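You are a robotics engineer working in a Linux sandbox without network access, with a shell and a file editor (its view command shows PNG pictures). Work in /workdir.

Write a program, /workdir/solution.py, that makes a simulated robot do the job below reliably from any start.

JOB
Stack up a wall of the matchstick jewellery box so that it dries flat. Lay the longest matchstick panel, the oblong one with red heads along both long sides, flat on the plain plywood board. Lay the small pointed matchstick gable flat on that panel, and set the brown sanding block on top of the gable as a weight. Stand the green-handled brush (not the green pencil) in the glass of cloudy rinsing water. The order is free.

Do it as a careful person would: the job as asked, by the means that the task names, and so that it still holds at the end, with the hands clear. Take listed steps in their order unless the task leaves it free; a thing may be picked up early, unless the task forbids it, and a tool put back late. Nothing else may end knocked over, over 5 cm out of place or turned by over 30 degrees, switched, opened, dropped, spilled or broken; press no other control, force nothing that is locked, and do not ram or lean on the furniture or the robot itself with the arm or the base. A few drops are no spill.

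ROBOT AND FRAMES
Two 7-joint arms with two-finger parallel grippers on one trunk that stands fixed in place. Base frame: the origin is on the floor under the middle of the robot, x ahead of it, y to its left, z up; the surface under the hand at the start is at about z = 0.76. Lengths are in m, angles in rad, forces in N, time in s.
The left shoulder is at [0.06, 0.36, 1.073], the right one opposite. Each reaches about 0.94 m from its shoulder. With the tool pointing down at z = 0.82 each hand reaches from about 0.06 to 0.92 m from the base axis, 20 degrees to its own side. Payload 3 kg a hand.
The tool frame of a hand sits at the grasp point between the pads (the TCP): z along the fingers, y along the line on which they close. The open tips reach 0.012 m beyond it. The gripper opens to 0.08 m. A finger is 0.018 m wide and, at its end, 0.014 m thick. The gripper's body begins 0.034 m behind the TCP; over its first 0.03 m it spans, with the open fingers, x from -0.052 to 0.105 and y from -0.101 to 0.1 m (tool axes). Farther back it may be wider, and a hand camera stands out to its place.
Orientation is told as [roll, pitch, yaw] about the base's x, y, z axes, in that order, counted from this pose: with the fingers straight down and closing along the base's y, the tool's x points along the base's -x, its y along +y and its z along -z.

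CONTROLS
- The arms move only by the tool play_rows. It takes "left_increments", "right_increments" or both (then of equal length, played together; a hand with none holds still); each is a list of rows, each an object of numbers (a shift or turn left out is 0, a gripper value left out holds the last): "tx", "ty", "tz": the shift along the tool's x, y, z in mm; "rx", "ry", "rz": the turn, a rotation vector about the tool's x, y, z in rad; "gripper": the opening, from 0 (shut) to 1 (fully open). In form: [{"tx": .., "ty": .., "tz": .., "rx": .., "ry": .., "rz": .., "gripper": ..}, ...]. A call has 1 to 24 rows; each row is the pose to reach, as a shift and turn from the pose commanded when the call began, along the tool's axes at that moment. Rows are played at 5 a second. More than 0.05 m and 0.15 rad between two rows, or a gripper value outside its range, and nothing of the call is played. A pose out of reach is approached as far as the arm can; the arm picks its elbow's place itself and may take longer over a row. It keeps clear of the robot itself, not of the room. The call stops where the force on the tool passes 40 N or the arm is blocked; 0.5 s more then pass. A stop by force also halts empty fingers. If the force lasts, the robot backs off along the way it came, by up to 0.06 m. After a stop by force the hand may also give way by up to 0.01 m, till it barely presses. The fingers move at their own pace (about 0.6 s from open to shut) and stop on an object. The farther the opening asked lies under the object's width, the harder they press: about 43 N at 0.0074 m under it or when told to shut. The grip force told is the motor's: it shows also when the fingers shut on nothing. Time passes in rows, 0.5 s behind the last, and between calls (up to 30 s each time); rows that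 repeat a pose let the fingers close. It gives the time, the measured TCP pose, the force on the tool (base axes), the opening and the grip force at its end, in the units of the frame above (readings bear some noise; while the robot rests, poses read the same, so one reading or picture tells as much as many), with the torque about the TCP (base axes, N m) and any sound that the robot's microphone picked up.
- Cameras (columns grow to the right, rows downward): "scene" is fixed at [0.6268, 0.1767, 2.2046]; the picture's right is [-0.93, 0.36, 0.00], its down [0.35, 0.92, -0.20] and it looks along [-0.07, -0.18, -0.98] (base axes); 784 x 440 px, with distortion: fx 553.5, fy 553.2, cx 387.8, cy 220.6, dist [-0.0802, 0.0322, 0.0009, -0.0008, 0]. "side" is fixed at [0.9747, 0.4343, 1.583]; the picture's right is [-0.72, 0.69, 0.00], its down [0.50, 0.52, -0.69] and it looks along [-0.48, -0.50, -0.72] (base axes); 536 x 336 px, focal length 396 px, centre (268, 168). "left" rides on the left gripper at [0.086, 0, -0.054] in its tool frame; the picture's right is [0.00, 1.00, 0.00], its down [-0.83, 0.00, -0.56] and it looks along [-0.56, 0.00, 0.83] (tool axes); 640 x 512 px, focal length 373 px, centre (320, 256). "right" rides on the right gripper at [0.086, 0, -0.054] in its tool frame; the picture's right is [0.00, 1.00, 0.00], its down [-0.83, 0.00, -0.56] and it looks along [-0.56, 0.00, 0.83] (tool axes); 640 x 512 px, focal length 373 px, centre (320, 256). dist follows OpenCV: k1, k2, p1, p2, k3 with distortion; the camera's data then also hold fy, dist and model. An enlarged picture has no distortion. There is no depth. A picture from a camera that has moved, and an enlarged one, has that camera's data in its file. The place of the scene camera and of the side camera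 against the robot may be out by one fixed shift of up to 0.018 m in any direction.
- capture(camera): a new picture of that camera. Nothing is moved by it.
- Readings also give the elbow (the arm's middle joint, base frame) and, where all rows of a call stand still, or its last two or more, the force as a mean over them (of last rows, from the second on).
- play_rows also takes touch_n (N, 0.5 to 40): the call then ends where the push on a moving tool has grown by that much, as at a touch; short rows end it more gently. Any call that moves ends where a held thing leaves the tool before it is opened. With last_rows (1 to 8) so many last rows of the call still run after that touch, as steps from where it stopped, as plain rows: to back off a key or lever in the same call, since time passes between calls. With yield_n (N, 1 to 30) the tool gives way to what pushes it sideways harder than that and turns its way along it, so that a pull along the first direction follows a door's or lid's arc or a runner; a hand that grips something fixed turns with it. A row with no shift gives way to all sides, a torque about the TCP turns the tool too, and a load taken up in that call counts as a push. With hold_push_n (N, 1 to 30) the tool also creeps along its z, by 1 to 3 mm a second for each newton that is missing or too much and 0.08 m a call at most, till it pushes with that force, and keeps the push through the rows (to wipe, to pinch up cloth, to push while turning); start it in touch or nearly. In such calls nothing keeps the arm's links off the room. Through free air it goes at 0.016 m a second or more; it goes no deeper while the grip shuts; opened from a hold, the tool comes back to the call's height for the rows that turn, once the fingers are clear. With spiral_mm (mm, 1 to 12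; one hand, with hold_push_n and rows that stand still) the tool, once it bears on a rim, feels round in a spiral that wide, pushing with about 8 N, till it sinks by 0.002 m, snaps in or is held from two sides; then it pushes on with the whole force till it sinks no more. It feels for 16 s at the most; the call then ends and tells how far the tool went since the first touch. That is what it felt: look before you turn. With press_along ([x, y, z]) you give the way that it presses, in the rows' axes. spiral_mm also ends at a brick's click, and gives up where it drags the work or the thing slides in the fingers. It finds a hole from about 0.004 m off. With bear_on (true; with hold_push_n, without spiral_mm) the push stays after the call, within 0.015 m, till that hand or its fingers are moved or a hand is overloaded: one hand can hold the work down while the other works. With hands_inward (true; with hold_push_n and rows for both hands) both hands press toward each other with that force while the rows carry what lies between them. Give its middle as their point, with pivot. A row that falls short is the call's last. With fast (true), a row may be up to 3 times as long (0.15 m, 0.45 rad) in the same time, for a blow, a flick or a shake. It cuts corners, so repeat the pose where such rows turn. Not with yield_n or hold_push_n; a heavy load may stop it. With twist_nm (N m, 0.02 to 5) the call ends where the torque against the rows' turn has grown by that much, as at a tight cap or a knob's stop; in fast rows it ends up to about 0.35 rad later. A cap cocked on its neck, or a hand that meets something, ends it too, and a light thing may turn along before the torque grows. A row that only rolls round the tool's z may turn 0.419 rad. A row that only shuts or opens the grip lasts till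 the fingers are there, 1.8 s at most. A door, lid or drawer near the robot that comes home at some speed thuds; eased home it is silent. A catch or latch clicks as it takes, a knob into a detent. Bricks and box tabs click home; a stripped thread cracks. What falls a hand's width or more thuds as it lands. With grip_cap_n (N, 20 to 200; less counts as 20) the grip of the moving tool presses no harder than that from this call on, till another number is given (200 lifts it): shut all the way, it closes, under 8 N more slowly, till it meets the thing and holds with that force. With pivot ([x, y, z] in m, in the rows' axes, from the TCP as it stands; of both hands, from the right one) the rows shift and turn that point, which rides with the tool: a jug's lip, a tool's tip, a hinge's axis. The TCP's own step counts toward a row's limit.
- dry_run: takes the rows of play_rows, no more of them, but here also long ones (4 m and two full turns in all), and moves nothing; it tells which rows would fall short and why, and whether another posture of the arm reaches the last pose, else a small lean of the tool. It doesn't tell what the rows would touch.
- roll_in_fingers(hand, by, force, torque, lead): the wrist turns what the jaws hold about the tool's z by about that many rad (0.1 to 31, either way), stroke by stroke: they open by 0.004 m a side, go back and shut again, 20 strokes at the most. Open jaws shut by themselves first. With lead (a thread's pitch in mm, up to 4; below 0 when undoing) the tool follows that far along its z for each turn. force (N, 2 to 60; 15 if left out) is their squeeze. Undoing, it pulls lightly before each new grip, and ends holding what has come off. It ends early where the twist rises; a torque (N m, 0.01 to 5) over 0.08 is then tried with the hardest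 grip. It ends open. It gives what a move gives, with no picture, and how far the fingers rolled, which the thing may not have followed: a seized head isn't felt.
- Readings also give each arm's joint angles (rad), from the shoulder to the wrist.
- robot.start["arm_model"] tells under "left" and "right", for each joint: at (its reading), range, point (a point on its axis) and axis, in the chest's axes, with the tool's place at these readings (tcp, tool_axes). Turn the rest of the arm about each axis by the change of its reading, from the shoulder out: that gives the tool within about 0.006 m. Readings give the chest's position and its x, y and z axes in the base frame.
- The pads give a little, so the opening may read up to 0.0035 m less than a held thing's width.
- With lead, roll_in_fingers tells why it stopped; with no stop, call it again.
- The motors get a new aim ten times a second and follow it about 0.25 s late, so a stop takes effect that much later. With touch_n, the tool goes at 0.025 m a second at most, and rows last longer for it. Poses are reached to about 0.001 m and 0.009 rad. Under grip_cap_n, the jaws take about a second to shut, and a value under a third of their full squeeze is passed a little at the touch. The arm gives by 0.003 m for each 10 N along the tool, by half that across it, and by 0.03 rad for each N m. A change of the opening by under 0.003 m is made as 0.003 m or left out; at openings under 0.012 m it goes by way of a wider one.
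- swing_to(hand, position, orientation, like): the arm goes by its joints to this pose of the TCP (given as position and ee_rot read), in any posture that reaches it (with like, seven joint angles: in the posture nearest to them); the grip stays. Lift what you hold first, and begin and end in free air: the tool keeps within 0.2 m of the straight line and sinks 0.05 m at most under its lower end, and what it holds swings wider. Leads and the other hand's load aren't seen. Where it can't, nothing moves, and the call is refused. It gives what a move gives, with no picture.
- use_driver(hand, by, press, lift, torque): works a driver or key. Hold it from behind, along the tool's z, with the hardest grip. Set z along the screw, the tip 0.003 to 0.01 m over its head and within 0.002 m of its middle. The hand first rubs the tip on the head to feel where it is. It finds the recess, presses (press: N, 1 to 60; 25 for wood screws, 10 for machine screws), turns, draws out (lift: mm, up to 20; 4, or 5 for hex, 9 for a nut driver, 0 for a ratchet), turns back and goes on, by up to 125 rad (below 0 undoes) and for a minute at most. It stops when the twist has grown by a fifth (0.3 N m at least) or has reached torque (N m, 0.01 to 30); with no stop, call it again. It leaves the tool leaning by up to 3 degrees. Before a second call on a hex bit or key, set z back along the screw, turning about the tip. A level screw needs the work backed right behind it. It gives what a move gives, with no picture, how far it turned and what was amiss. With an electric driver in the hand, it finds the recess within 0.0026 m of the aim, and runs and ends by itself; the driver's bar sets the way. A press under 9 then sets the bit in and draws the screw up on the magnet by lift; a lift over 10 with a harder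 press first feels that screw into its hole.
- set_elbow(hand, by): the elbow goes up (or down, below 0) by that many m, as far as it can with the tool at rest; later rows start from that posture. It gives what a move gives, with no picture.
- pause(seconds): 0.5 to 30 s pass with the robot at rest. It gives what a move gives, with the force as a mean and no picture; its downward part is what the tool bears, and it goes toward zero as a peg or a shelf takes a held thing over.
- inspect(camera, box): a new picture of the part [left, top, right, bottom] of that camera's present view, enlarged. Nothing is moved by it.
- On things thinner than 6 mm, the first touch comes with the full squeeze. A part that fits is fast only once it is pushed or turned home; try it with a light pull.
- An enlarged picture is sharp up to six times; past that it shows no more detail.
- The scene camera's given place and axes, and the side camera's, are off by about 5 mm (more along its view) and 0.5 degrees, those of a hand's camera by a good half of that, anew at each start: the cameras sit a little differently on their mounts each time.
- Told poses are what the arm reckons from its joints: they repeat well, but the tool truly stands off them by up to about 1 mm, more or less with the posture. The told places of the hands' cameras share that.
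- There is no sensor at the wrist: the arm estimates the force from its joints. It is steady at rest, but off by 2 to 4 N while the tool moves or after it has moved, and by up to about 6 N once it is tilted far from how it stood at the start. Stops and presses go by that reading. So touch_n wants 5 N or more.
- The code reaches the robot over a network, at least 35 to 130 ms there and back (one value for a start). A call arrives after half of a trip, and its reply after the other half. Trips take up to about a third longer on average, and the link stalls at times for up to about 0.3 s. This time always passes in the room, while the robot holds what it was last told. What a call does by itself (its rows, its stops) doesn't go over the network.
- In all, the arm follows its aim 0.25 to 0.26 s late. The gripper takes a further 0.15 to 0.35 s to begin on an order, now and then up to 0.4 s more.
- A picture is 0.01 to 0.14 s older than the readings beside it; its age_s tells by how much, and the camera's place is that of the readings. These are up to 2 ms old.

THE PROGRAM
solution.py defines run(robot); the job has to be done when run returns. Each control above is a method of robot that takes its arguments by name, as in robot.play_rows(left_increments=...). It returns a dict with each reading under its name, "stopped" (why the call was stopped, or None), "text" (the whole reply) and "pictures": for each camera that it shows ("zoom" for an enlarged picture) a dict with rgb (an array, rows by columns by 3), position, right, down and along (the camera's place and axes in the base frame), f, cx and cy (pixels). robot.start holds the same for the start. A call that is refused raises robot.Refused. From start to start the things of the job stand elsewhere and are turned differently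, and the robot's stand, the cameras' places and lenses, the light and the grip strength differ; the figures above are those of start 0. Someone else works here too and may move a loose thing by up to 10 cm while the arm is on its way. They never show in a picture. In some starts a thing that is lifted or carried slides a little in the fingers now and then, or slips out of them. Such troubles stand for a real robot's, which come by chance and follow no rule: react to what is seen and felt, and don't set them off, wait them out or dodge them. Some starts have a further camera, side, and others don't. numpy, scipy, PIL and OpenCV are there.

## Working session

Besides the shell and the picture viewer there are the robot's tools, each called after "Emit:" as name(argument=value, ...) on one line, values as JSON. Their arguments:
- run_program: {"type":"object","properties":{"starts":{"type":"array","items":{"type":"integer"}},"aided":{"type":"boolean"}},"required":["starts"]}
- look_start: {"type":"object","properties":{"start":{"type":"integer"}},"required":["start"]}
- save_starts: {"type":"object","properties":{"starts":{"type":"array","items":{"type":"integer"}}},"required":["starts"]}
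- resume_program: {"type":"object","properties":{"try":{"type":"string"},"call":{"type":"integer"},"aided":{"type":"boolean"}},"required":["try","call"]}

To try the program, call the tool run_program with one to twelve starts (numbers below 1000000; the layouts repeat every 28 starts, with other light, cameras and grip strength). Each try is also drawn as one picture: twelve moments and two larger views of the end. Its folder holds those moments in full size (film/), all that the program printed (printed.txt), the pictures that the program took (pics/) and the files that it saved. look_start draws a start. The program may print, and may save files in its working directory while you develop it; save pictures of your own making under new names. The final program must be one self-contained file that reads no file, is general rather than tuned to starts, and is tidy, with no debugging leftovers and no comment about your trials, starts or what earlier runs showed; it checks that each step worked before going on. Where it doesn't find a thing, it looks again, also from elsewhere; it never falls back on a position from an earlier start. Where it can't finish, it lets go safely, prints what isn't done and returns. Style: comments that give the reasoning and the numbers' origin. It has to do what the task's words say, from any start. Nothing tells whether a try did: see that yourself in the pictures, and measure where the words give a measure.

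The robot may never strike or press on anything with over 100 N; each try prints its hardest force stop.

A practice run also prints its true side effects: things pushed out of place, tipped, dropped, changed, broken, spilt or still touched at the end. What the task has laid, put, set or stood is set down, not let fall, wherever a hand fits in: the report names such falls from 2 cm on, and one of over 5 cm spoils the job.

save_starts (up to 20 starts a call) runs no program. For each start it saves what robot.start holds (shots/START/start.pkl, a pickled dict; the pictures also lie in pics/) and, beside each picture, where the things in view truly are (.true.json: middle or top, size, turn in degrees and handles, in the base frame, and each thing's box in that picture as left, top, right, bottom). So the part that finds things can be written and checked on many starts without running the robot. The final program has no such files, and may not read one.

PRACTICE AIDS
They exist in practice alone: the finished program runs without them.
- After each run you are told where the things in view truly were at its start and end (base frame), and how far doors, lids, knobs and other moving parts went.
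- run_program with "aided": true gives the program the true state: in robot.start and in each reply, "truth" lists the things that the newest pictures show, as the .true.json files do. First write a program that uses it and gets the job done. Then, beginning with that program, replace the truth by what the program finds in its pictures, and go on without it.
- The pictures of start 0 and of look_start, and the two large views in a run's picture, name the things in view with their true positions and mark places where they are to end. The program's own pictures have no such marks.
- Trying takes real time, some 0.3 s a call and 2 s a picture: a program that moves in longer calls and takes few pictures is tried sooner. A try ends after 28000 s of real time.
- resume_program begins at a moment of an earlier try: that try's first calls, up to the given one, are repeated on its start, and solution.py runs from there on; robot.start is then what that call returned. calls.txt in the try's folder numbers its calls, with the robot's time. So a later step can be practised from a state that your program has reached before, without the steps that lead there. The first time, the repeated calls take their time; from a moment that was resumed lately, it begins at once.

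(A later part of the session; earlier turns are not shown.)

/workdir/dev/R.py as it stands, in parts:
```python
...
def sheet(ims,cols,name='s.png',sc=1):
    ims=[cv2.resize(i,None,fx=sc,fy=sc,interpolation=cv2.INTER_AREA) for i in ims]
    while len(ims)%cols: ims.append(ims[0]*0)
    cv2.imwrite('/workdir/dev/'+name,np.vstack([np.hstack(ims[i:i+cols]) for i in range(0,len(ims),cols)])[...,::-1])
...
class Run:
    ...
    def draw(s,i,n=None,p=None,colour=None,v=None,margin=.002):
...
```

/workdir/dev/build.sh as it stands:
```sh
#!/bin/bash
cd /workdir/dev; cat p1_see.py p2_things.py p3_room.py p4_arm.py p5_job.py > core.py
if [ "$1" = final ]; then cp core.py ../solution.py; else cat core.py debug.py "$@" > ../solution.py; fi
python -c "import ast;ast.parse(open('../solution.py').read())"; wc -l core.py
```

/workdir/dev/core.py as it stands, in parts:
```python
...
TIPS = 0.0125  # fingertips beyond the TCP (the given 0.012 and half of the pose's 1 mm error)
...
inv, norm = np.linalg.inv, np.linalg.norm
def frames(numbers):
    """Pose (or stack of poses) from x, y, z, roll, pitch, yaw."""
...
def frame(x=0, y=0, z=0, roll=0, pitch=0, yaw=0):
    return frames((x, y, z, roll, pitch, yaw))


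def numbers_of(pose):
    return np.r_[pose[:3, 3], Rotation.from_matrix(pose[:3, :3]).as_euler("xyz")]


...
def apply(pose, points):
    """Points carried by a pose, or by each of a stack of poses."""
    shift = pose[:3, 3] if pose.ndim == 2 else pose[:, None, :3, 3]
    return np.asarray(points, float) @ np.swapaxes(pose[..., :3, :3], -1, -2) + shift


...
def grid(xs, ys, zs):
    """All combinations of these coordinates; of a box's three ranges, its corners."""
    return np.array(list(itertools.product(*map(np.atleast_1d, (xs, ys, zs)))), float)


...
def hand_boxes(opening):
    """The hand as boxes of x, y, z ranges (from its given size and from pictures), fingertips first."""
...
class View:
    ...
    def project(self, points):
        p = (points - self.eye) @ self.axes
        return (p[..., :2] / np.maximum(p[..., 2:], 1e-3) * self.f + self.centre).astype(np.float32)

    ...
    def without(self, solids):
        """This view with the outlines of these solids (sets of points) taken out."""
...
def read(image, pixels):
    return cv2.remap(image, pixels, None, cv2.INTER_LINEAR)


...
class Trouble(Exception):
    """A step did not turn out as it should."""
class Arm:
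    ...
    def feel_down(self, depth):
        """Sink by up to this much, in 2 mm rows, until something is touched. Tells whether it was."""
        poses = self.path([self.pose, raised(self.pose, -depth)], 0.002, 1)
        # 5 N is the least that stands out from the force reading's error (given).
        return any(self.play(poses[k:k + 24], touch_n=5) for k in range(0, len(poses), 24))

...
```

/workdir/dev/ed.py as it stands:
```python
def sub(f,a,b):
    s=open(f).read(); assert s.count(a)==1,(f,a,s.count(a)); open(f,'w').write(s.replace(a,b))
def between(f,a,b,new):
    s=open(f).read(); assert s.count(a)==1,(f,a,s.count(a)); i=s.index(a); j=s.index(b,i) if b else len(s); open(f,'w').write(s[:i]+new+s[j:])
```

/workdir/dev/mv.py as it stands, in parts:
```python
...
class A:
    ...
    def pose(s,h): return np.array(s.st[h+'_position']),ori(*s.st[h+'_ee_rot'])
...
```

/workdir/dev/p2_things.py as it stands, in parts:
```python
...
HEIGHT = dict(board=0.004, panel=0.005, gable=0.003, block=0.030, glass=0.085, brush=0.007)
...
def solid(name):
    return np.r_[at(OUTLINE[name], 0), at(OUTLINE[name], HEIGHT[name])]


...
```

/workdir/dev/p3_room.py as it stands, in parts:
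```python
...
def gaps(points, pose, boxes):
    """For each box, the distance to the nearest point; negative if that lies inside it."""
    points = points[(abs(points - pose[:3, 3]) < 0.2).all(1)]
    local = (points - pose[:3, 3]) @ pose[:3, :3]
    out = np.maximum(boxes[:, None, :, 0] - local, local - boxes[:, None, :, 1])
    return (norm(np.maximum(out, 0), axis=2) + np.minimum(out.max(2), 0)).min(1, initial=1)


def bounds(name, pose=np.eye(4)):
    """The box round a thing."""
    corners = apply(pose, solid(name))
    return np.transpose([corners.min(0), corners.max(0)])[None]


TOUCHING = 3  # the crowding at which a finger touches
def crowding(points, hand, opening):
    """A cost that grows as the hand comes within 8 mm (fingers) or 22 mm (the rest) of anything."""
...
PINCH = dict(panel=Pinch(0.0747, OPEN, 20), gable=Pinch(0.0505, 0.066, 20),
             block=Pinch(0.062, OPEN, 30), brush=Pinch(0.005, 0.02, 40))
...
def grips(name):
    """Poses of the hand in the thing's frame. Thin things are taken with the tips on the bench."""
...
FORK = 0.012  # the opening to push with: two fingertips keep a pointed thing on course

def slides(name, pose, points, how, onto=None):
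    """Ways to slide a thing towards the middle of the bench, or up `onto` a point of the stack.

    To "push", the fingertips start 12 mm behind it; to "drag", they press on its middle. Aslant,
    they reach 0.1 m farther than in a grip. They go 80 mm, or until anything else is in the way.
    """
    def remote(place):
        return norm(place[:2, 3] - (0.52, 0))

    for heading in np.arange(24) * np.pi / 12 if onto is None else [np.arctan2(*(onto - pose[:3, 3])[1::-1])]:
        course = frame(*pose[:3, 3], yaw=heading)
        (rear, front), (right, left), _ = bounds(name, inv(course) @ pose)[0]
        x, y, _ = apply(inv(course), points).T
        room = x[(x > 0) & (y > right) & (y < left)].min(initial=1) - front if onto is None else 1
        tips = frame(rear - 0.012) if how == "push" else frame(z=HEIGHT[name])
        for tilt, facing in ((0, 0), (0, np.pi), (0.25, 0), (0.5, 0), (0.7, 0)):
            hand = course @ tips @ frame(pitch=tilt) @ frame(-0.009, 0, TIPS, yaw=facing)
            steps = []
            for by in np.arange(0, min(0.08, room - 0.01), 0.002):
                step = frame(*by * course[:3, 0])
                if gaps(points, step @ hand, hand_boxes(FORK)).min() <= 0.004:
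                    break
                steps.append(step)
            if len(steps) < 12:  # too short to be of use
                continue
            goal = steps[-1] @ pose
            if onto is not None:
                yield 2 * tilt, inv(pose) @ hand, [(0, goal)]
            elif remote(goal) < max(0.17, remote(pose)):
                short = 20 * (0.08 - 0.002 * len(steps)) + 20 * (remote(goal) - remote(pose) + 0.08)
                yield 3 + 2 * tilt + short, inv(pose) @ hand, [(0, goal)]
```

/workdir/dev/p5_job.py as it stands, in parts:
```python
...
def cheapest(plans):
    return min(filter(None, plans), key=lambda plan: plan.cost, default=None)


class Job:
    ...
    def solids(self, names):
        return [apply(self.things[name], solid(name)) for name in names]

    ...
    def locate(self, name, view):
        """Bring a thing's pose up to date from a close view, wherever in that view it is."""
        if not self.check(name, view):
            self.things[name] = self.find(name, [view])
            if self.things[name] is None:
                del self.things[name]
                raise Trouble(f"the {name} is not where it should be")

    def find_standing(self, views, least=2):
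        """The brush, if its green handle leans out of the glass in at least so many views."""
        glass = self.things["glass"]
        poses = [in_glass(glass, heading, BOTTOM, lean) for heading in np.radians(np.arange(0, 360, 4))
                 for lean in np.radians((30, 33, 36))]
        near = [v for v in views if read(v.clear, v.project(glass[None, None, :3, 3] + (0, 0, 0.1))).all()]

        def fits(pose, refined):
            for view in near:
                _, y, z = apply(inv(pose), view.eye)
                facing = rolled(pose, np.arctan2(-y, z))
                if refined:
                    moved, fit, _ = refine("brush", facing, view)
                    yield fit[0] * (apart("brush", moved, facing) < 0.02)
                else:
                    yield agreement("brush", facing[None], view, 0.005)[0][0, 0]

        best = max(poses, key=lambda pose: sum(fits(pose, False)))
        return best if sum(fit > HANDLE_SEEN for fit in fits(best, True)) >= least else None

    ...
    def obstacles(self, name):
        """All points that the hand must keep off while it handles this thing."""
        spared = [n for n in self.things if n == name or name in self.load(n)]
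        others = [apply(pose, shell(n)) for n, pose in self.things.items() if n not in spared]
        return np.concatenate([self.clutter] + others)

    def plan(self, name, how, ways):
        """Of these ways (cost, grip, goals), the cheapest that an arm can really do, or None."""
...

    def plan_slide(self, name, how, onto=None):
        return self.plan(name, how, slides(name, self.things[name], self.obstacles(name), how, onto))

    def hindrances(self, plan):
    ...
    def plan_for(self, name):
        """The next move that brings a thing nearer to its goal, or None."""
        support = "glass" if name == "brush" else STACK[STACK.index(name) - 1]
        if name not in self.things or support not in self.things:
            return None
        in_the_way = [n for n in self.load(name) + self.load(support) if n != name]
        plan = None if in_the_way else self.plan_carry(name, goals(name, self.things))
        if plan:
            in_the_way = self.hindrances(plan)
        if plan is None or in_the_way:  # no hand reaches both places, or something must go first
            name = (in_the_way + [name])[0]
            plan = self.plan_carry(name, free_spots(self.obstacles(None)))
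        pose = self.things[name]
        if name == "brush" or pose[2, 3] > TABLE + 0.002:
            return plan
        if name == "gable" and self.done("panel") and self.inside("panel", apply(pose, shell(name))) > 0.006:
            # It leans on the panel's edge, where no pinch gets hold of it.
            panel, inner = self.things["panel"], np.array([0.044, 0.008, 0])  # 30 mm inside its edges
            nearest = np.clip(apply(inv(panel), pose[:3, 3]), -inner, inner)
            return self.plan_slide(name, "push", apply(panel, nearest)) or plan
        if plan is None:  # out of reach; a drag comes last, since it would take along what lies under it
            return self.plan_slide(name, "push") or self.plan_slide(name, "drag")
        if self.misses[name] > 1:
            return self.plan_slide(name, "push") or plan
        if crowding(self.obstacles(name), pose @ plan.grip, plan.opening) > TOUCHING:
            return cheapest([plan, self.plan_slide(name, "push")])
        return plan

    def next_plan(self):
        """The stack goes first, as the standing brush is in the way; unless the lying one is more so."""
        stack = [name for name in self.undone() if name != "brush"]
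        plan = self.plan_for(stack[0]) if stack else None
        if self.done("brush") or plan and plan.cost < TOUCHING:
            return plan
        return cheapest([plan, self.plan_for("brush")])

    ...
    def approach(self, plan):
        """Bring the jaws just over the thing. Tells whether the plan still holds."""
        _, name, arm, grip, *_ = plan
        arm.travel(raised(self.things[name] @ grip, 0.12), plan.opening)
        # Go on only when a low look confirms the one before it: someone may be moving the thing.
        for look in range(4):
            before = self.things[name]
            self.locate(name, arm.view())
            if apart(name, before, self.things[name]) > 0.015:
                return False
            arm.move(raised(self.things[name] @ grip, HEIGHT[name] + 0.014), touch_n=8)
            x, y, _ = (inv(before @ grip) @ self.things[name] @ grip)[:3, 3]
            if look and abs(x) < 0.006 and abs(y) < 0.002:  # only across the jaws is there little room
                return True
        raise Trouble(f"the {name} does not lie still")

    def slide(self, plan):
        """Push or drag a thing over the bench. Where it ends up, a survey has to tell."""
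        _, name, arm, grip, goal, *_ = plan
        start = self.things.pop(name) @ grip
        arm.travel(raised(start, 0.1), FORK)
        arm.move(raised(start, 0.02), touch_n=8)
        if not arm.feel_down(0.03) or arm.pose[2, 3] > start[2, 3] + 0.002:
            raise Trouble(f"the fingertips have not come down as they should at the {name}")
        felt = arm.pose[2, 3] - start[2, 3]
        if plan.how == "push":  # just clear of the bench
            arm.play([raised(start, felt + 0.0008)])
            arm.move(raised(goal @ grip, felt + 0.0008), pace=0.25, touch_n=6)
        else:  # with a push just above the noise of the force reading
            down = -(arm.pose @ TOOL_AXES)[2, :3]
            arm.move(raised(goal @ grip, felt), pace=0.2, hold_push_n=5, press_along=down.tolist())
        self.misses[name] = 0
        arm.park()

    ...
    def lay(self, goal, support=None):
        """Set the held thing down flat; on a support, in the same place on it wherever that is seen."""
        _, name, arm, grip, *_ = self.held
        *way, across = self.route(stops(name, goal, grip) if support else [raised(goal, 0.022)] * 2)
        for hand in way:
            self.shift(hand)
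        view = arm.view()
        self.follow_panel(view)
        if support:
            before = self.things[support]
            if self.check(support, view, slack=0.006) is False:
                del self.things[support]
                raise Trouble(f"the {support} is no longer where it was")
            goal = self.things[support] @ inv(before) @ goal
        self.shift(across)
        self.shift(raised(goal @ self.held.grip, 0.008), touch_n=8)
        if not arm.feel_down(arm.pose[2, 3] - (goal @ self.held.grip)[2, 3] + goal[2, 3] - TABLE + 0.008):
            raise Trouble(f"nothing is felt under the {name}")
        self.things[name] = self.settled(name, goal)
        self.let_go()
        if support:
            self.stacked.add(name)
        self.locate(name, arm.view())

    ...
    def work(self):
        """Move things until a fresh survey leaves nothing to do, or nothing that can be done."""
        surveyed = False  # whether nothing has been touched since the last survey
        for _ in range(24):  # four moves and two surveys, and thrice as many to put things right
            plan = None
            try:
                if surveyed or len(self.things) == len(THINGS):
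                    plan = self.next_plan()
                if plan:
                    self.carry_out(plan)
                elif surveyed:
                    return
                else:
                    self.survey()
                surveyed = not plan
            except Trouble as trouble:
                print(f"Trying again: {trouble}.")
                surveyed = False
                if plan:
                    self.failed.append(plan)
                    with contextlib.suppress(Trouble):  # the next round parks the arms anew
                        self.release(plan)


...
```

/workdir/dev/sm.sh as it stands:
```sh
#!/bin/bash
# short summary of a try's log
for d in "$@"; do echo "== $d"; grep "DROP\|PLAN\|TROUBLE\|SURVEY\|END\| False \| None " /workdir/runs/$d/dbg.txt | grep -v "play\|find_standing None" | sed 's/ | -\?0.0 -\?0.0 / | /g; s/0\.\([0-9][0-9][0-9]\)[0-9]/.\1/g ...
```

```bash
cd /workdir/dev && ./sm.sh 025_start40 025_start42; grep -n "board" ../runs/025_start42/dbg.txt | cut -c1-220
```

```text
== 025_start40
   0.0 SURVEY
  62.1 DROP board believed off by .02228010702556002 -.2262798610143845
  62.1 PLAN panel carry 0.17 left grip [.020 .000 .012 | 180.0] goal [.434 -.109 .764 | 36.5]
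  92.3   check board False [.429 -.109 .760 | 38.9] d [-3.9  2.8  0.   0.   0.   2.5] [0.5  0.   0.25] [0.12 0.5  0.17] true [0.412, -0.107, 0.762] ya
  92.3 TROUBLE the board is no longer where it was []
 101.0 TROUBLE the left arm was stopped: stopped in row 7 (left hand): the held thing left the tool; the commanded pose is now the measured one []
 113.2 SURVEY
 164.7 PLAN panel carry 0.99 left grip [.040 .000 .012 | 180.0] goal [.411 -.107 .764 | 49.6]
 209.4 DROP no direct way for gable
 221.8 PLAN gable carry 0.27 right grip [.000 .007 .012 | 180.0] goal [.560 .030 .760 | -120.0]
 247.0 TROUBLE the right arm was stopped: stopped in row 11 (right hand): the held thing left the tool; the commanded pose is now the measured one []
 258.4 SURVEY
 298.9 PLAN gable carry 0.99 left grip [.000 .007 .012 | 0.0] goal [.409 -.104 .769 | -159.6]
 329.8 TROUBLE the left arm was stopped: stopped in row 5 (left hand): the held thing left the tool; the commanded pose is now the measured one []
 345.1 SURVEY
 386.5 PLAN gable carry 8.91 left grip [.000 .007 .012 | 180.0] goal [.412 -.111 .769 | 20.4]
 386.5 PLAN gable push None
 386.5 PLAN brush carry 0.48 right grip [-.050 .000 .012 | 0.0] goal [.396 -.370 .856 | 0.0 62.0 0.0]
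 469.6 PLAN gable carry 8.91 left grip [.000 .007 .012 | 180.0] goal [.412 -.111 .769 | 20.4]
 469.6 PLAN gable push None
 488.4 TROUBLE a finger has come down on something beside the gable []
 500.7 SURVEY
 531.6 PLAN gable carry 9.22 right grip [.000 .007 .013 | 0.0 -4.6 180.0] goal [.408 -.111 .769 | -39.6]
 531.6 PLAN gable push None
 551.5 TROUBLE a finger has come down on something beside the gable []
 561.2 SURVEY
 592.2 PLAN gable carry 9.39 left grip [.000 .007 .013 | 0.0 4.6 0.0] goal [.409 -.104 .769 | -159.6]
 592.2 PLAN gable push None
 615.8 TROUBLE a finger has come down on something beside the gable []
 629.5 SURVEY
 660.4 PLAN gable carry 8.48 right grip [.000 .007 .013 | 0.0 4.6 180.0] goal [.410 -.111 .769 | -9.6]
 660.4 PLAN gable push None
 679.2 TROUBLE a finger has come down on something beside the gable []
 688.9 SURVEY
 720.2 PLAN gable carry 8.65 left grip [.000 .007 .013 | 0.0 -4.6 0.0] goal [.409 -.104 .769 | -159.6]
 720.2 PLAN gable push None
 744.5 TROUBLE a finger has come down on something beside the gable []
 758.6 SURVEY
 789.8 PLAN gable carry 8.90 right grip [.000 .007 .013 | 0.0 -9.2 180.0] goal [.408 -.111 .769 | -39.6]
 789.8 PLAN gable push 7.26 right grip [-.057 -.001 .012 | -178.9] goal [.465 -.139 .760 | -136.1]
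 818.3 SURVEY
 849.6 PLAN gable carry 11.86 right grip [.000 .007 .012 | 180.0] goal [.408 -.111 .769 | -39.6]
 849.6 PLAN gable push None
 868.9 TROUBLE a finger has come down on something beside the gable []
 878.4 SURVEY
 909.5 PLAN gable carry 12.19 left grip [.000 .007 .012 | 0.0] goal [.409 -.104 .769 | -159.6]
 909.5 PLAN gable push None
 933.1 TROUBLE a finger has come down on something beside the gable []
 947.1 END cpu 62
== 025_start42
   0.0 SURVEY
  60.0 DROP board believed off by .0533819985253048 .001424291515479417
  60.0 PLAN panel carry 0.12 left grip [.020 .000 .012 | 180.0] goal [.407 .064 .764 | 63.8]
  94.7 DROP no direct way for gable
 106.1 PLAN gable carry 0.48 left grip [.000 .007 .012 | 180.0] goal [.620 .060 .760 | 120.0]
 149.6 PLAN gable carry 0.14 left grip [.000 .007 .012 | 180.0] goal [.424 .065 .769 | 63.4]
 184.3 DROP no direct way for block
 196.1 PLAN block carry 0.14 left grip [.000 .000 .020 | 180.0] goal [.560 .000 .760 | 120.0]
 205.6   check block False [.460 .387 .760 | 146.7] d [  5.8 -14.8   0.    0.    0.    8.9] [0.01 0.06 0.29] [0.88 1.   1.  ] true [0.475, 0.438, 0.77
 205.6   find block 0.004 None true [0.475, 0.438, 0.775] yaw -43 tilt 0
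 205.6   find block 0 None true [0.475, 0.438, 0.775] yaw -43 tilt 0
 205.6 TROUBLE the block is not where it should be []
 214.8 SURVEY
 253.9 PLAN block carry 0.67 left grip [.010 .000 .020 | 180.0] goal [.424 .067 .772 | 64.9]
 305.5 PLAN brush carry 0.39 right grip [-.050 .000 .012 | 0.0] goal [.381 -.349 .856 | 0.0 62.0 0.0]
 362.3 SURVEY
 397.5 END cpu 17
16:  39.6   find board 0 [0.4404 0.1103 0.7600 | 0.0 0.0 64.0] true [0.44, 0.107, 0.762] yaw -116 tilt 0
18:  47.7   check board True [0.4398 0.1073 0.7600 | 0.0 0.0 63.7] d [-3.  -0.8  0.   0.   0.  -0.4] [1. 1. 1.] [1. 1. 1.] true [0.44, 0.107, 0.762] yaw -116 tilt 0
22:  60.0 DROP board believed off by 0.05343819985253048 0.0016424291515479417
38:  85.5   check board True [0.4204 0.0663 0.7600 | 0.0 0.0 63.9] d [  7.2 -10.5   0.    0.    0.    0.2] [1. 0. 1.] [0.25 0.   0.25] true [0.44, 0.107, 0.762] yaw -116 tilt 0
```

View /workdir/runs/025_start40/film.png

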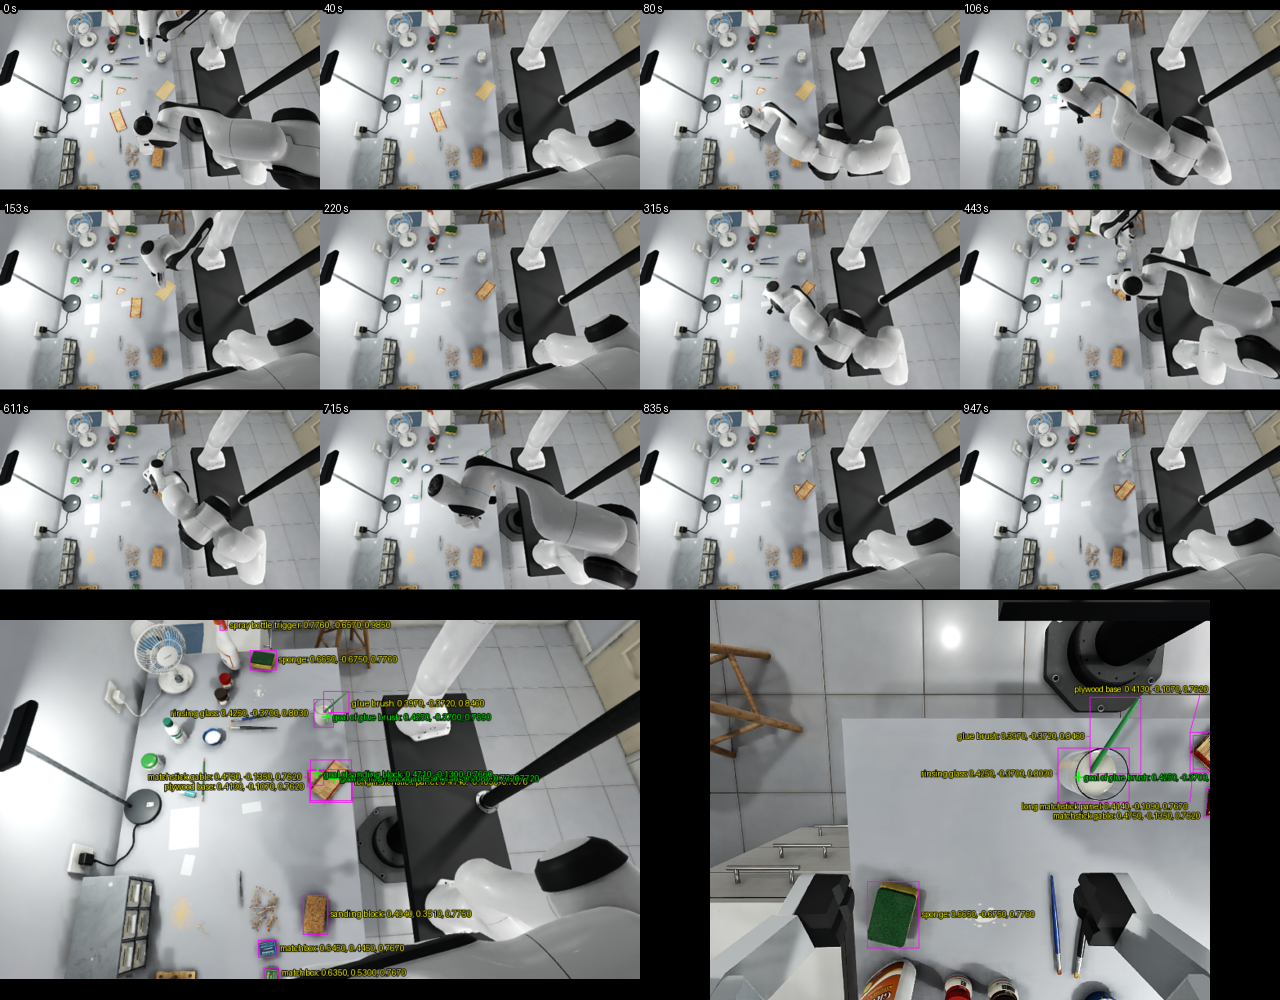

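```bash
cd /workdir/dev && cat R.py
```

```text
import sys,glob,pickle
exec(open('/workdir/dev/core.py').read())
np.set_printoptions(suppress=True,linewidth=200,precision=3,legacy='1.25')
def sheet(ims,cols,name='s.png',sc=1):
    ims=[cv2.resize(i,None,fx=sc,fy=sc,interpolation=cv2.INTER_AREA) for i in ims]
    while len(ims)%cols: ims.append(ims[0]*0)
    cv2.imwrite('/workdir/dev/'+name,np.vstack([np.hstack(ims[i:i+cols]) for i in range(0,len(ims),cols)])[...,::-1])
NM=dict(board=('plywood base',0),panel=('long matchstick panel',5.3),gable=('matchstick gable',12.4-90),block=('sanding block',0),brush=('glue brush',0),glass=('rinsing glass',0))
class Run:
    def __init__(s,d):
        s.log=pickle.load(open(glob.glob(f'/workdir/runs/{d}/log.pkl')[0],'rb')); s.P=s.log['pics']
        s.lens={h:Lens([s.pic(i) for i in [i for i,e in enumerate(s.P) if e['hand']==h][:4]]) for h in ('left','right')}
    def pic(s,i): return {**s.P[i]['pic'],'rgb':cv2.imdecode(s.P[i]['pic']['rgb'],1)}
    def view(s,i): e=s.P[i]; return View(s.pic(i),e['pose'],e['opening'],s.lens[e['hand']])
    def truth(s,i,n):
        k,dy=NM[n];t=s.P[i]['truth'].get(k) or s.P[7]['truth'][k]; m=frame(*t['centre'][:2],.76,yaw=np.radians(t['yaw']+dy))
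        return m@frame(-0.003,-0.004) if n=='gable' else m
    def draw(s,i,n=None,p=None,colour=None,v=None,margin=.002):
        v=v or s.view(i); im=s.pic(i)['rgb'].copy() if colour is None else np.dstack([(v.maps[colour]*200).astype(np.uint8)]*3)
        cv2.drawContours(im,cv2.findContours((v.clear<.5).astype(np.uint8),cv2.RETR_LIST,1)[0],-1,(0,80,255),1)
        if n:
            if p is None: p=s.P[i+1]['things'][n]
            for c,a,b in cues(n,margin,8,apply(inv(p),v.eye),p[2,3]<.762):
                for pts,col in ((a,(0,255,255)),(b,(255,0,255))):
                    if pts is None: continue
                    for u in v.project(apply(p,pts)): cv2.circle(im,tuple(np.clip(u,-9999,9999).round().astype(int).tolist()),1,col,-1)
        cv2.putText(im,str(i),(5,25),0,.8,(255,0,0),2)
        return im
def watch(r): return [k for k,e in enumerate(r.P) if abs(abs(np.degrees(numbers_of(e['pose'])[5]))-90)<35 and e['pose'][2,3]>1.03]
def surveys(r):
    "lists of picture indices, one per survey"
    out=[]
    for k,e in enumerate(r.P):
        n=numbers_of(e['pose'])
        if e['hand']=='right' and norm(n[:3]-(.45,-.56,1.15))<.01: out.append(list(range(k,k+8)))
    return out
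```

```bash
cd /workdir/dev && sed -i 's/for c,a,b in cues(n,margin/for c,a,b in CUES[n](margin/' R.py && sed -n 30,45p ../runs/025_start42/dbg.txt | cut -c1-200; grep -n "picture\|gable" ../runs/025_start40/dbg.txt | awk '$2>325 && $2<555' | grep -v "1.1500" | cut -c1-210 | head -40
```

```text
  79.6   picture 12 left [0.6588 0.1148 0.7726 | 0.1 -0.2 -73.1] J [ 0.5  0.7 -0.1  1.8  0.1  0.6 -0.9]
  79.6   check panel True [0.6643 0.0961 0.7600 | 0.0 0.0 106.9] d [0.  0.2 0.  0.  0.  0. ] [1. 1. 1. 1.] [0.75 1.   0.62 0.5 ] true [0.665, 0.096, 0.763] yaw 106 tilt 0
  79.6   grip [0.0195 -0.0002 0.0126 | 0.1 -0.2 180.0] HELD panel mid [ 20.   0. -10.] yaw -1 tilt 0 op 0.0742
  79.6   route [0.6588 0.1148 0.8026 | 0.1 -0.2 -73.1] [0.4078 0.0640 0.8026 | 0.1 -0.2 -116.3] [0.4166 0.0819 0.8026 | 0.1 -0.2 -116.3]
  85.5   picture 13 left [0.4084 0.0631 0.8032 | 0.0 -0.3 -115.8] J [ 0.5  0.3  0.1  2.5 -0.1  0.3 -1.2]
  85.5    HELD panel mid [ 20.   0. -10.] yaw 0 tilt 0 op 0.0742
  85.5   check panel True [0.3998 0.0464 0.7901 | 0.1 0.9 64.3] d [ 0.8  0.2 -0.5  0.   0.8  0. ] [1. 1. 1.] [0.75 1.   0.5 ] true [0.4, 0.045, 0.793] yaw 64 tilt 0
  85.5   grip [0.0195 -0.0002 0.0126 | 0.1 -0.2 180.0]  
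  85.5   check board True [0.4204 0.0663 0.7600 | 0.0 0.0 63.9] d [  7.2 -10.5   0.    0.    0.    0.2] [1. 0. 1.] [0.25 0.   0.25] true [0.44, 0.107, 0.762] yaw -116 tilt 0
  90.5   play left [0.4299 0.0838 0.7767 | 0.4 -0.4 -116.3] op 0.0742 18.2 [0.4, -0.7, 2.8] {'touch_n': 5} stopped in row 7 (le
  92.9   play left [0.4295 0.0844 0.7767 | 0.4 -0.4 -116.3] op 0.0800 0.1 [-0.2, -0.5, 1.4] {} None
  94.7   picture 14 left [0.4301 0.0835 0.8868 | 0.4 -0.4 -116.3] J [ 0.5  0.1  0.2  2.5 -0.   0.5 -1.4]
  94.7   check panel True [0.4211 0.0676 0.7640 | 0.0 0.0 63.4] d [ 1.5 -0.   0.   0.   0.  -0.6] [1. 1. 1.] [1. 1. 1.] true [0.42, 0.066, 0.767] yaw 63 tilt 0
  94.7 DROP no direct way for gable
 106.1 PLAN gable carry 0.48 left grip [0.0000 0.0073 0.0125 | 0.0 0.0 180.0] goal [0.6200 0.0600 0.7600 | 0.0 0.0 120.0]
 114.6   picture 15 left [0.6025 -0.0903 0.8927 | 0.2 0.1 -45.9] J [ 0.6  0.7  0.1  1.5 -0.1  0.9 -0.1]
133: 346.3   picture 44 right [0.4490 -0.5605 1.1502 | 0.2 25.9 0.0] J [-0.6 -0.1  0.2  2.  -0.2  1.7 -0.4]
134: 349.4   picture 45 right [0.6809 -0.4188 1.1496 | -0.3 17.4 -0.2] J [-0.3  0.5  0.3  1.2 -0.1  1.8 -0. ]
135: 352.6   picture 46 right [0.6583 -0.1400 1.1504 | 0.0 14.4 0.3] J [ 0.   0.5  0.4  1.2 -0.1  1.7  0.4]
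136: 355.2   picture 47 right [0.4804 -0.1400 1.1491 | 0.2 25.4 -0.1] J [-0.  -0.   0.4  1.8  0.2  1.7  0.4]
137: 361.7   picture 48 left [0.4500 0.5608 1.1498 | 0.0 25.7 -0.4] J [-0.7 -0.1  0.3  2.  -0.1  1.7 -0.4]
138: 364.9   picture 49 left [0.6804 0.4202 1.1491 | 0.3 17.5 0.2] J [-0.4  0.5  0.4  1.2 -0.2  1.8  0. ]
139: 368.1   picture 50 left [0.6607 0.1401 1.1514 | -0.2 14.2 0.1] J [-0.1  0.5  0.6  1.2 -0.2  1.7  0.5]
140: 370.7   picture 51 left [0.4796 0.1405 1.1507 | -0.2 25.7 -0.2] J [-0.2 -0.   0.6  1.8  0.2  1.7  0.4]
145: 376.1   find gable 0 [0.4843 -0.1185 0.7600 | 0.0 0.0 -142.0] true [0.484, -0.122, 0.765] yaw -143 tilt 10
147: 382.7   picture 52 right [0.4446 -0.3698 0.9808 | -0.1 17.3 0.3] J [-0.4 -0.2  0.3  2.5  0.1  1.1 -0.1]
149: 386.5   undone ['gable', 'block', 'brush'] clutter 121730 [array([-0.001,  0.004, -0.001]), array([ 0.   , -0.004,  0.005])]
150: 386.5 PLAN gable carry 8.91 left grip [0.0000 0.0073 0.0125 | 0.0 0.0 180.0] goal [0.4123 -0.1116 0.7690 | 0.0 0.0 20.4]
151: 386.5 PLAN gable push None
153: 399.4   picture 53 right [0.7594 -0.2314 0.8923 | -0.1 -0.1 173.2] J [-0.2  0.8  0.5  1.5 -0.4  1.  -2.6]
155: 404.3   picture 54 right [0.7624 -0.2329 0.7940 | -0.1 -0.1 173.2] J [-0.2  0.9  0.4  1.5 -0.5  0.8 -2.6]
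159: 412.3   picture 55 right [0.7634 -0.2330 0.7721 | 0.2 0.0 173.5] J [-0.2  1.   0.4  1.4 -0.5  0.8 -2.6]
163: 441.0   picture 56 left [0.4245 -0.0510 1.0620 | -0.4 -33.4 -89.6] J [ 0.3 -0.1  0.5  2.3  0.8  0.7 -1.4]
167: 442.6   picture 57 left [0.4245 -0.0510 1.0620 | -0.4 -33.4 -89.6] J [ 0.3 -0.1  0.5  2.3  0.8  0.7 -1.4]
170: 445.2   picture 58 left [0.4245 -0.0510 1.0620 | -0.4 -33.4 -89.6] J [ 0.3 -0.1  0.5  2.3  0.8  0.7 -1.4]
174: 453.8   picture 59 left [0.4245 -0.0510 1.0620 | -0.4 -33.4 -89.6] J [ 0.3 -0.1  0.5  2.3  0.8  0.7 -1.4]
175: 453.8   picture 60 right [0.4434 -0.3705 0.9427 | 0.4 62.0 0.4] J [-0.   0.4 -0.   2.  -0.   1.9 -0. ]
177: 469.6 PLAN gable carry 8.91 left grip [0.0000 0.0073 0.0125 | 0.0 0.0 180.0] goal [0.4123 -0.1116 0.7690 | 0.0 0.0 20.4]
178: 469.6 PLAN gable push None
179: 478.5   picture 61 left [0.4886 -0.1242 0.8924 | 0.1 -0.1 38.0] J [ 0.2  0.7  0.7  1.8 -0.6  0.9  1.8]
180: 478.5   check gable True [0.4830 -0.1169 0.7600 | 0.0 0.0 -142.4] d [ 0.  -2.   0.   0.   0.  -0.4] [0.98 0.95 0.9 ] [0.9  1.   0.25] true [0.484, -0.122, 0.765] yaw -143 tilt 10
181: 483.7   picture 62 left [0.4877 -0.1227 0.7899 | -0.1 0.1 37.7] J [ 0.3  0.8  0.6  1.8 -0.7  0.7  1.9]
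182: 483.7   check gable True [0.4833 -0.1148 0.7600 | 0.0 0.0 -145.1] d [-1.5 -1.5  0.   0.   0.  -2.7] [1.   0.99 0.89] [0.9  1.   0.25] true [0.484, -0.122, 0.765] yaw -143 tilt 10
185: 488.4 TROUBLE a finger has come down on something beside the gable []
188: 502.0   picture 63 right [0.4497 -0.5610 1.1497 | 0.2 25.7 -0.0] J [-0.6 -0.1  0.2  2.  -0.2  1.7 -0.4]
189: 505.2   picture 64 right [0.6802 -0.4194 1.1506 | 0.3 17.4 0.1] J [-0.3  0.5  0.3  1.2 -0.1  1.8 -0. ]
190: 508.4   picture 65 right [0.6597 -0.1397 1.1503 | -0.1 14.2 0.1] J [ 0.   0.5  0.4  1.2 -0.1  1.7  0.4]
191: 510.9   picture 66 right [0.4801 -0.1400 1.1496 | 0.2 25.6 0.1] J [-0.  -0.   0.4  1.8  0.2  1.7  0.4]
192: 517.5   picture 67 left [0.4495 0.5599 1.1501 | 0.4 25.7 0.0] J [-0.7 -0.1  0.3  2.  -0.2  1.7 -0.4]
193: 520.7   picture 68 left [0.6804 0.4217 1.1504 | -0.4 17.4 0.2] J [-0.4  0.5  0.5  1.2 -0.2  1.8  0. ]
194: 523.9   picture 69 left [0.6601 0.1397 1.1486 | 0.5 14.2 0.3] J [-0.1  0.5  0.6  1.2 -0.2  1.7  0.5]
195: 526.5   picture 70 left [0.4801 0.1407 1.1492 | -0.1 25.7 -0.3] J [-0.2  0.   0.6  1.8  0.2  1.7  0.4]
199: 531.6   find gable 0 [0.4831 -0.1199 0.7600 | 0.0 0.0 -138.4] true [0.483, -0.123, 0.765] yaw -140 tilt 9
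201: 531.6   undone ['gable', 'block'] clutter 131401 [array([-0.001,  0.004, -0.001]), array([ 0.   , -0.004,  0.005])]
202: 531.6 PLAN gable carry 9.22 right grip [0.0000 0.0073 0.0132 | 0.0 -4.6 180.0] goal [0.4083 -0.1110 0.7690 | 0.0 0.0 -39.6]
203: 531.6 PLAN gable push None
```

```bash
cd /workdir/dev && cat > t31.py <<'EOF'
exec(open('R.py').read())
a=Run('025_start40'); b=Run('025_start42')
last=[k for k,e in enumerate(a.P) if e['pose'][2,3]<.9][-2]
sheet([a.draw(61),a.draw(last),b.draw(13,'board'),b.draw(14)],2)
print(last)
for i in (61,last):
    th=a.P[i+1]['things']; 
    print({n:numbers_of(inv(th['panel'])@th[n]) for n in ('gable','board')})
    print(apply(inv(th['panel'])@th['gable'],solid('gable'))[:7])
EOF
python t31.py
```

```text
129
{'gable': array([ 0.039, -0.061, -0.004,  0.   ,  0.   ,  2.919]), 'board': array([ 0.001, -0.   , -0.004,  0.   ,  0.   , -0.014])}
[[ 0.077 -0.052 -0.004]
 [ 0.009 -0.036 -0.004]
 [ 0.006 -0.044 -0.004]
 [ 0.018 -0.069 -0.004]
 [ 0.032 -0.093 -0.004]
 [ 0.055 -0.078 -0.004]
 [ 0.077 -0.06  -0.004]]
{'gable': array([ 0.023, -0.063, -0.004,  0.   ,  0.   ,  3.087]), 'board': array([ 0.001, -0.   , -0.004,  0.   ,  0.   , -0.014])}
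[[ 0.059 -0.047 -0.004]
 [-0.011 -0.043 -0.004]
 [-0.013 -0.051 -0.004]
 [ 0.003 -0.074 -0.004]
 [ 0.021 -0.095 -0.004]
 [ 0.041 -0.076 -0.004]
 [ 0.06  -0.055 -0.004]]
```

View /workdir/dev/s.png

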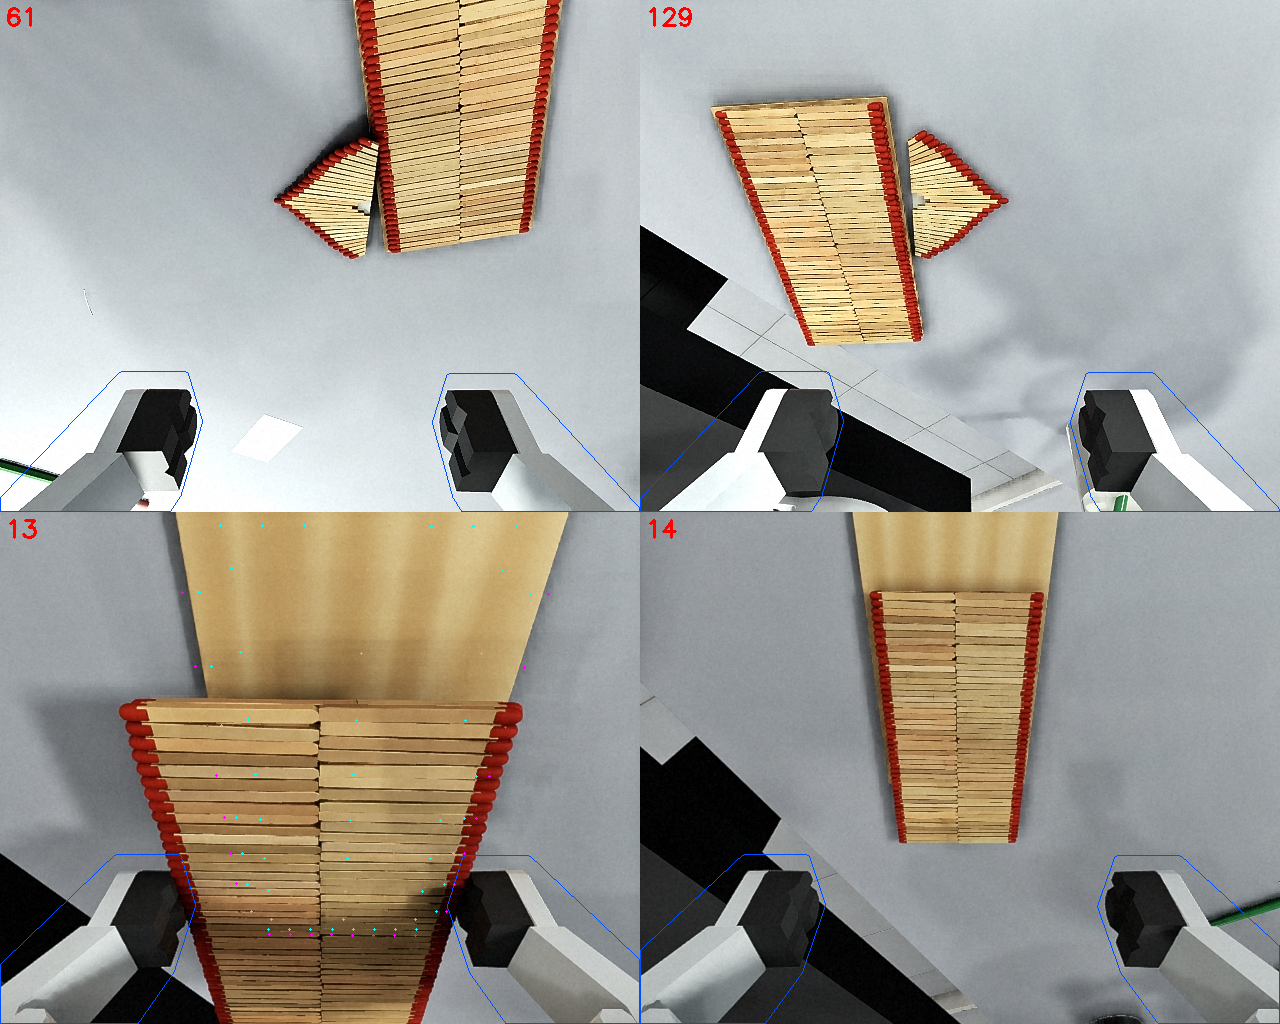

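```bash
cd /workdir/dev && cat resume.py drop.py; cat > e14.py <<'EOF'
from ed import sub, between
f='p3_room.py'
between(f,"def slides(name, pose, points, how, onto=None):",None,'''def slides(name, pose, points, how, onto=None):
    """Ways to slide a thing to where it is easier to take, or up `onto` a point of the stack.

    To "push", the fingertips start 12 mm behind it; to "drag", they press on its middle. Aslant,
    they reach 0.1 m farther than in a grip. They go 80 mm, or until anything else is in the way.
    """
    def remote(place):  # from the middle of the bench, where both arms work at ease
        return norm(place[:2, 3] - (0.52, 0))

    _, grip = min(grips(name), key=lambda way: way[0])
    for heading in np.arange(24) * np.pi / 12 if onto is None else [np.arctan2(*(onto - pose[:3, 3])[1::-1])]:
        course = frame(*pose[:3, 3], yaw=heading)
        (rear, front), (right, left), _ = bounds(name, inv(course) @ pose)[0]
        x, y, _ = apply(inv(course), points).T
        room = x[(x > 0) & (y > right) & (y < left)].min(initial=1) - front if onto is None else 1
        tips = frame(rear - 0.012) if how == "push" else frame(z=HEIGHT[name])
        for tilt, facing in ((0, 0), (0, np.pi), (0.25, 0), (0.5, 0), (0.7, 0)):
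            hand = course @ tips @ frame(pitch=tilt) @ frame(-0.009, 0, TIPS, yaw=facing)
            way = 0
            for by in np.arange(0, min(0.08, room - 0.01), 0.002):
                if gaps(points, frame(*by * course[:3, 0]) @ hand, hand_boxes(FORK)).min() < 0.004:
                    break
                way = by
            if way < 0.022:  # too short to be of use
                continue
            goal = frame(*way * course[:3, 0]) @ pose
            if onto is not None:
                yield 2 * tilt, inv(pose) @ hand, [(0, goal)]
            elif remote(goal) < max(0.2, remote(pose)):
                # A drag costs more than a push, since it takes along whatever lies under the thing.
                cost = dict(push=3, drag=5)[how] + 2 * tilt + 20 * (0.16 - way + remote(goal) - remote(pose))
                yield cost, inv(pose) @ hand, [(crowding(points, goal @ grip, PINCH[name].opening), goal)]


''')
f='p5_job.py'
sub(f,'''    def plan_slide(self, name, how, onto=None):
        return self.plan(name, how, slides(name, self.things[name], self.obstacles(name), how, onto))
''','''    def plan_slide(self, name, onto=None):
        return cheapest(self.plan(name, how, slides(name, self.things[name], self.obstacles(name), how, onto))
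                        for how in (("push", "drag") if onto is None else ("push",)))
''')
between(f,'''            return self.plan_slide(name, "push", apply(panel, nearest)) or plan''',"    def next_plan",'''            return self.plan_slide(name, apply(panel, nearest)) or plan
        if plan is None or self.misses[name] > 1:  # it is out of reach, or the fingers do not get round it
            return self.plan_slide(name) or plan
        if crowding(self.obstacles(name), pose @ plan.grip, plan.opening) > TOUCHING:
            return cheapest([plan, self.plan_slide(name)])
        return plan

''')
sub(f,'''        if not arm.feel_down(0.03) or arm.pose[2, 3] > start[2, 3] + 0.002:
            raise Trouble(f"the fingertips have not come down as they should at the {name}")
        felt = arm.pose[2, 3] - start[2, 3]
''','''        touched, felt = arm.feel_down(0.03), arm.pose[2, 3] - start[2, 3]
        if not touched or felt > dict(push=0.002, drag=0.007)[plan.how]:  # a dragged thing may lean on the stack
            raise Trouble(f"the fingertips have not come down as they should at the {name}")
''')
sub(f,'''        self.locate(name, arm.view())

    def let_go''','''        view = arm.view()
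        self.locate(name, view)
        if support == "board":
            self.follow_board(view)

    def let_go''')
sub(f,'''    def find_standing(self, views, least=2):''','''    def follow_board(self, view):
        """The laid panel should hide the board. If plywood shows beside it, that is where the board is."""
        view = view.without(self.solids(set(self.things) - {"board"}))
        shifts, turns = np.arange(-20, 21) * 0.005, np.arange(-5, 6) * 0.1
        poses = self.things["board"] @ frames([(x, y, 0, 0, 0, yaw) for x, y, yaw in grid(shifts, shifts, turns)])
        face = grid(np.linspace(-0.072, 0.072, 19), np.linspace(-0.036, 0.036, 10), HEIGHT["board"])
        pixels = view.project(apply(poses, face))
        shows = ((2 * read(view.maps["plain"], pixels) - 1) * read(view.clear, pixels)).sum(1)
        if shows.max() > max(0, shows[len(poses) // 2]) + 15:  # more than a row of points across it
            self.things["board"] = poses[np.argmax(shows)]

    def find_standing(self, views, least=2):''')
sub(f,"for _ in range(24):  # four moves and two surveys, and thrice as many to put things right","for _ in range(30):  # four moves and two surveys, and four times as many to put things right")
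EOF
python e14.py && ./build.sh final && cat > t32.py <<'EOF'
exec(open('R.py').read())
import os,time
for d in sorted(glob.glob('/workdir/runs/*/log.pkl')):
    d=d.split('/')[-2]
    if int(d[:3])<14: continue
    try: r=Run(d)
    except Exception as e: continue
    for i in range(1,len(r.P)-1):
        e=r.P[i]; th=r.P[i+1]['things']; pr=r.P[i-1]['things']
        if 'panel' in th and 'board' in th and 'panel' in pr and pr['panel'][2,3]>.775 and abs(e['things'].get('panel',np.eye(4))[2,3]-.764)<1e-4 and e['pose'][2,3]<.95:
            j=Job.__new__(Job); j.things=dict(e['things']); j.things['panel']=th['panel']; view=r.view(i)
            view = view.without(j.solids(set(j.things) - {"board"}))
            shifts, turns = np.arange(-20, 21) * 0.005, np.arange(-5, 6) * 0.1
            t=time.time()
            poses = j.things["board"] @ frames([(x, y, 0, 0, 0, yaw) for x, y, yaw in grid(shifts, shifts, turns)])
            face = grid(np.linspace(-0.072, 0.072, 19), np.linspace(-0.036, 0.036, 10), HEIGHT["board"])
            pixels = view.project(apply(poses, face))
            shows = ((2 * read(view.maps["plain"], pixels) - 1) * read(view.clear, pixels)).sum(1)
            print(d,i,'%.1f %.1f'%(shows.max(),shows[len(poses)//2]),(numbers_of(inv(j.things['board'])@poses[shows.argmax()])[[0,1,5]]), '%.1fs'%(time.time()-t))
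EOF
python t32.py
```

```text
# ---- practice-only: a resumed try begins with the panel on the board --------------------------
_wrap(Job, "__init__", after=lambda r, job, robot: job.stacked.add("panel"))

# ---- practice-only: let each thing go once at an awkward place --------------------------------
_dropped = set()
_lay = Job.lay
def _lay2(job, goal, support=None):
    name, arm = job.held.name, job.held.arm
    if support and name not in _dropped:
        _dropped.add(name)
        rng = np.random.default_rng(int(abs(goal[0, 3]) * 100) + len(name) + ord(name[0]))
        a, d = rng.uniform(0, 2 * np.pi), rng.uniform(0.025, 0.05)
        if rng.random() < 0.5: a = np.pi / 2 * rng.choice((-1, 1))
        base = job.things["board"]
        to = frame(*apply(base, (d * np.cos(a) * 1.6, d * np.sin(a), 0))[:2], goal[2, 3], yaw=numbers_of(goal)[5] + rng.uniform(-.6, .6))
        flat = [t for k, t in _STATE["truth"].items() if ("panel" in k and "long" not in k or k == "pencil") and np.isfinite(arm.strain(frame(*t["centre"], yaw=numbers_of(job.things[name])[5]) @ job.held.grip))]
        if flat and rng.random() < 0.35 and name != "block":
            t = flat[rng.integers(len(flat))]; to = frame(*t["centre"][:2], 0.765, yaw=numbers_of(job.things[name])[5]); _p("DROP on", t["name"])
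        _p("DROP", name, _f(inv(base) @ to))
        for hand in job.route([raised(to, 0.022)]): job.shift(hand)
        arm.jaws(OPEN); arm.jaws(0)
        raise Trouble("dropped on purpose")
    return _lay(job, goal, support)
Job.lay = _lay2
1327 core.py
022_start20 27 0.0 0.0 [ 0.  0. -0.] 0.3s
022_start23 14 0.0 0.0 [0. 0. 0.] 0.2s
022_start24 14 0.0 -3.2 [ 0.005  0.    -0.   ] 0.2s
022_start25 14 0.0 0.0 [-0.005  0.    -0.   ] 0.2s
022_start26 14 0.0 0.0 [-0.01  0.    0.  ] 0.2s
022_start27 14 0.0 0.0 [0. 0. 0.] 0.2s
023_start28 14 0.0 0.0 [-0.005  0.     0.   ] 0.3s
023_start29 14 0.0 0.0 [ 0.  0. -0.] 0.2s
023_start30 14 0.0 0.0 [-0.01  0.   -0.  ] 0.2s
023_start31 14 0.0 0.0 [-0.01  0.    0.  ] 0.2s
023_start32 14 0.0 0.0 [-0.005 -0.    -0.   ] 0.2s
023_start33 14 0.0 0.0 [ 0. -0. -0.] 0.2s
023_start34 22 0.2 0.0 [ 0.07  -0.005 -0.1  ] 0.2s
025_start40 28 0.0 0.0 [-0.01  0.    0.  ] 0.3s
025_start41 27 0.0 0.0 [-0.  0. -0.] 0.2s
025_start42 14 40.0 0.0 [0.03 0.   0.  ] 0.1s
```

```bash
cd /workdir/dev && ./build.sh resume.py && awk '{ if ($0 ~ /34[3-6]\.[0-9]/ || $0 ~ /81[6-9]\.[0-9]/) print }' ../runs/025_start40/calls.txt | cut -c1-140 | head -20
```

```text
1327 core.py
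169 343.9 s play_rows
170 345.1 s swing_to
171 346.3 s play_rows
172 346.4 s capture
413 817.4 s play_rows
414 818.3 s swing_to
415 819.6 s play_rows
416 819.7 s capture
```

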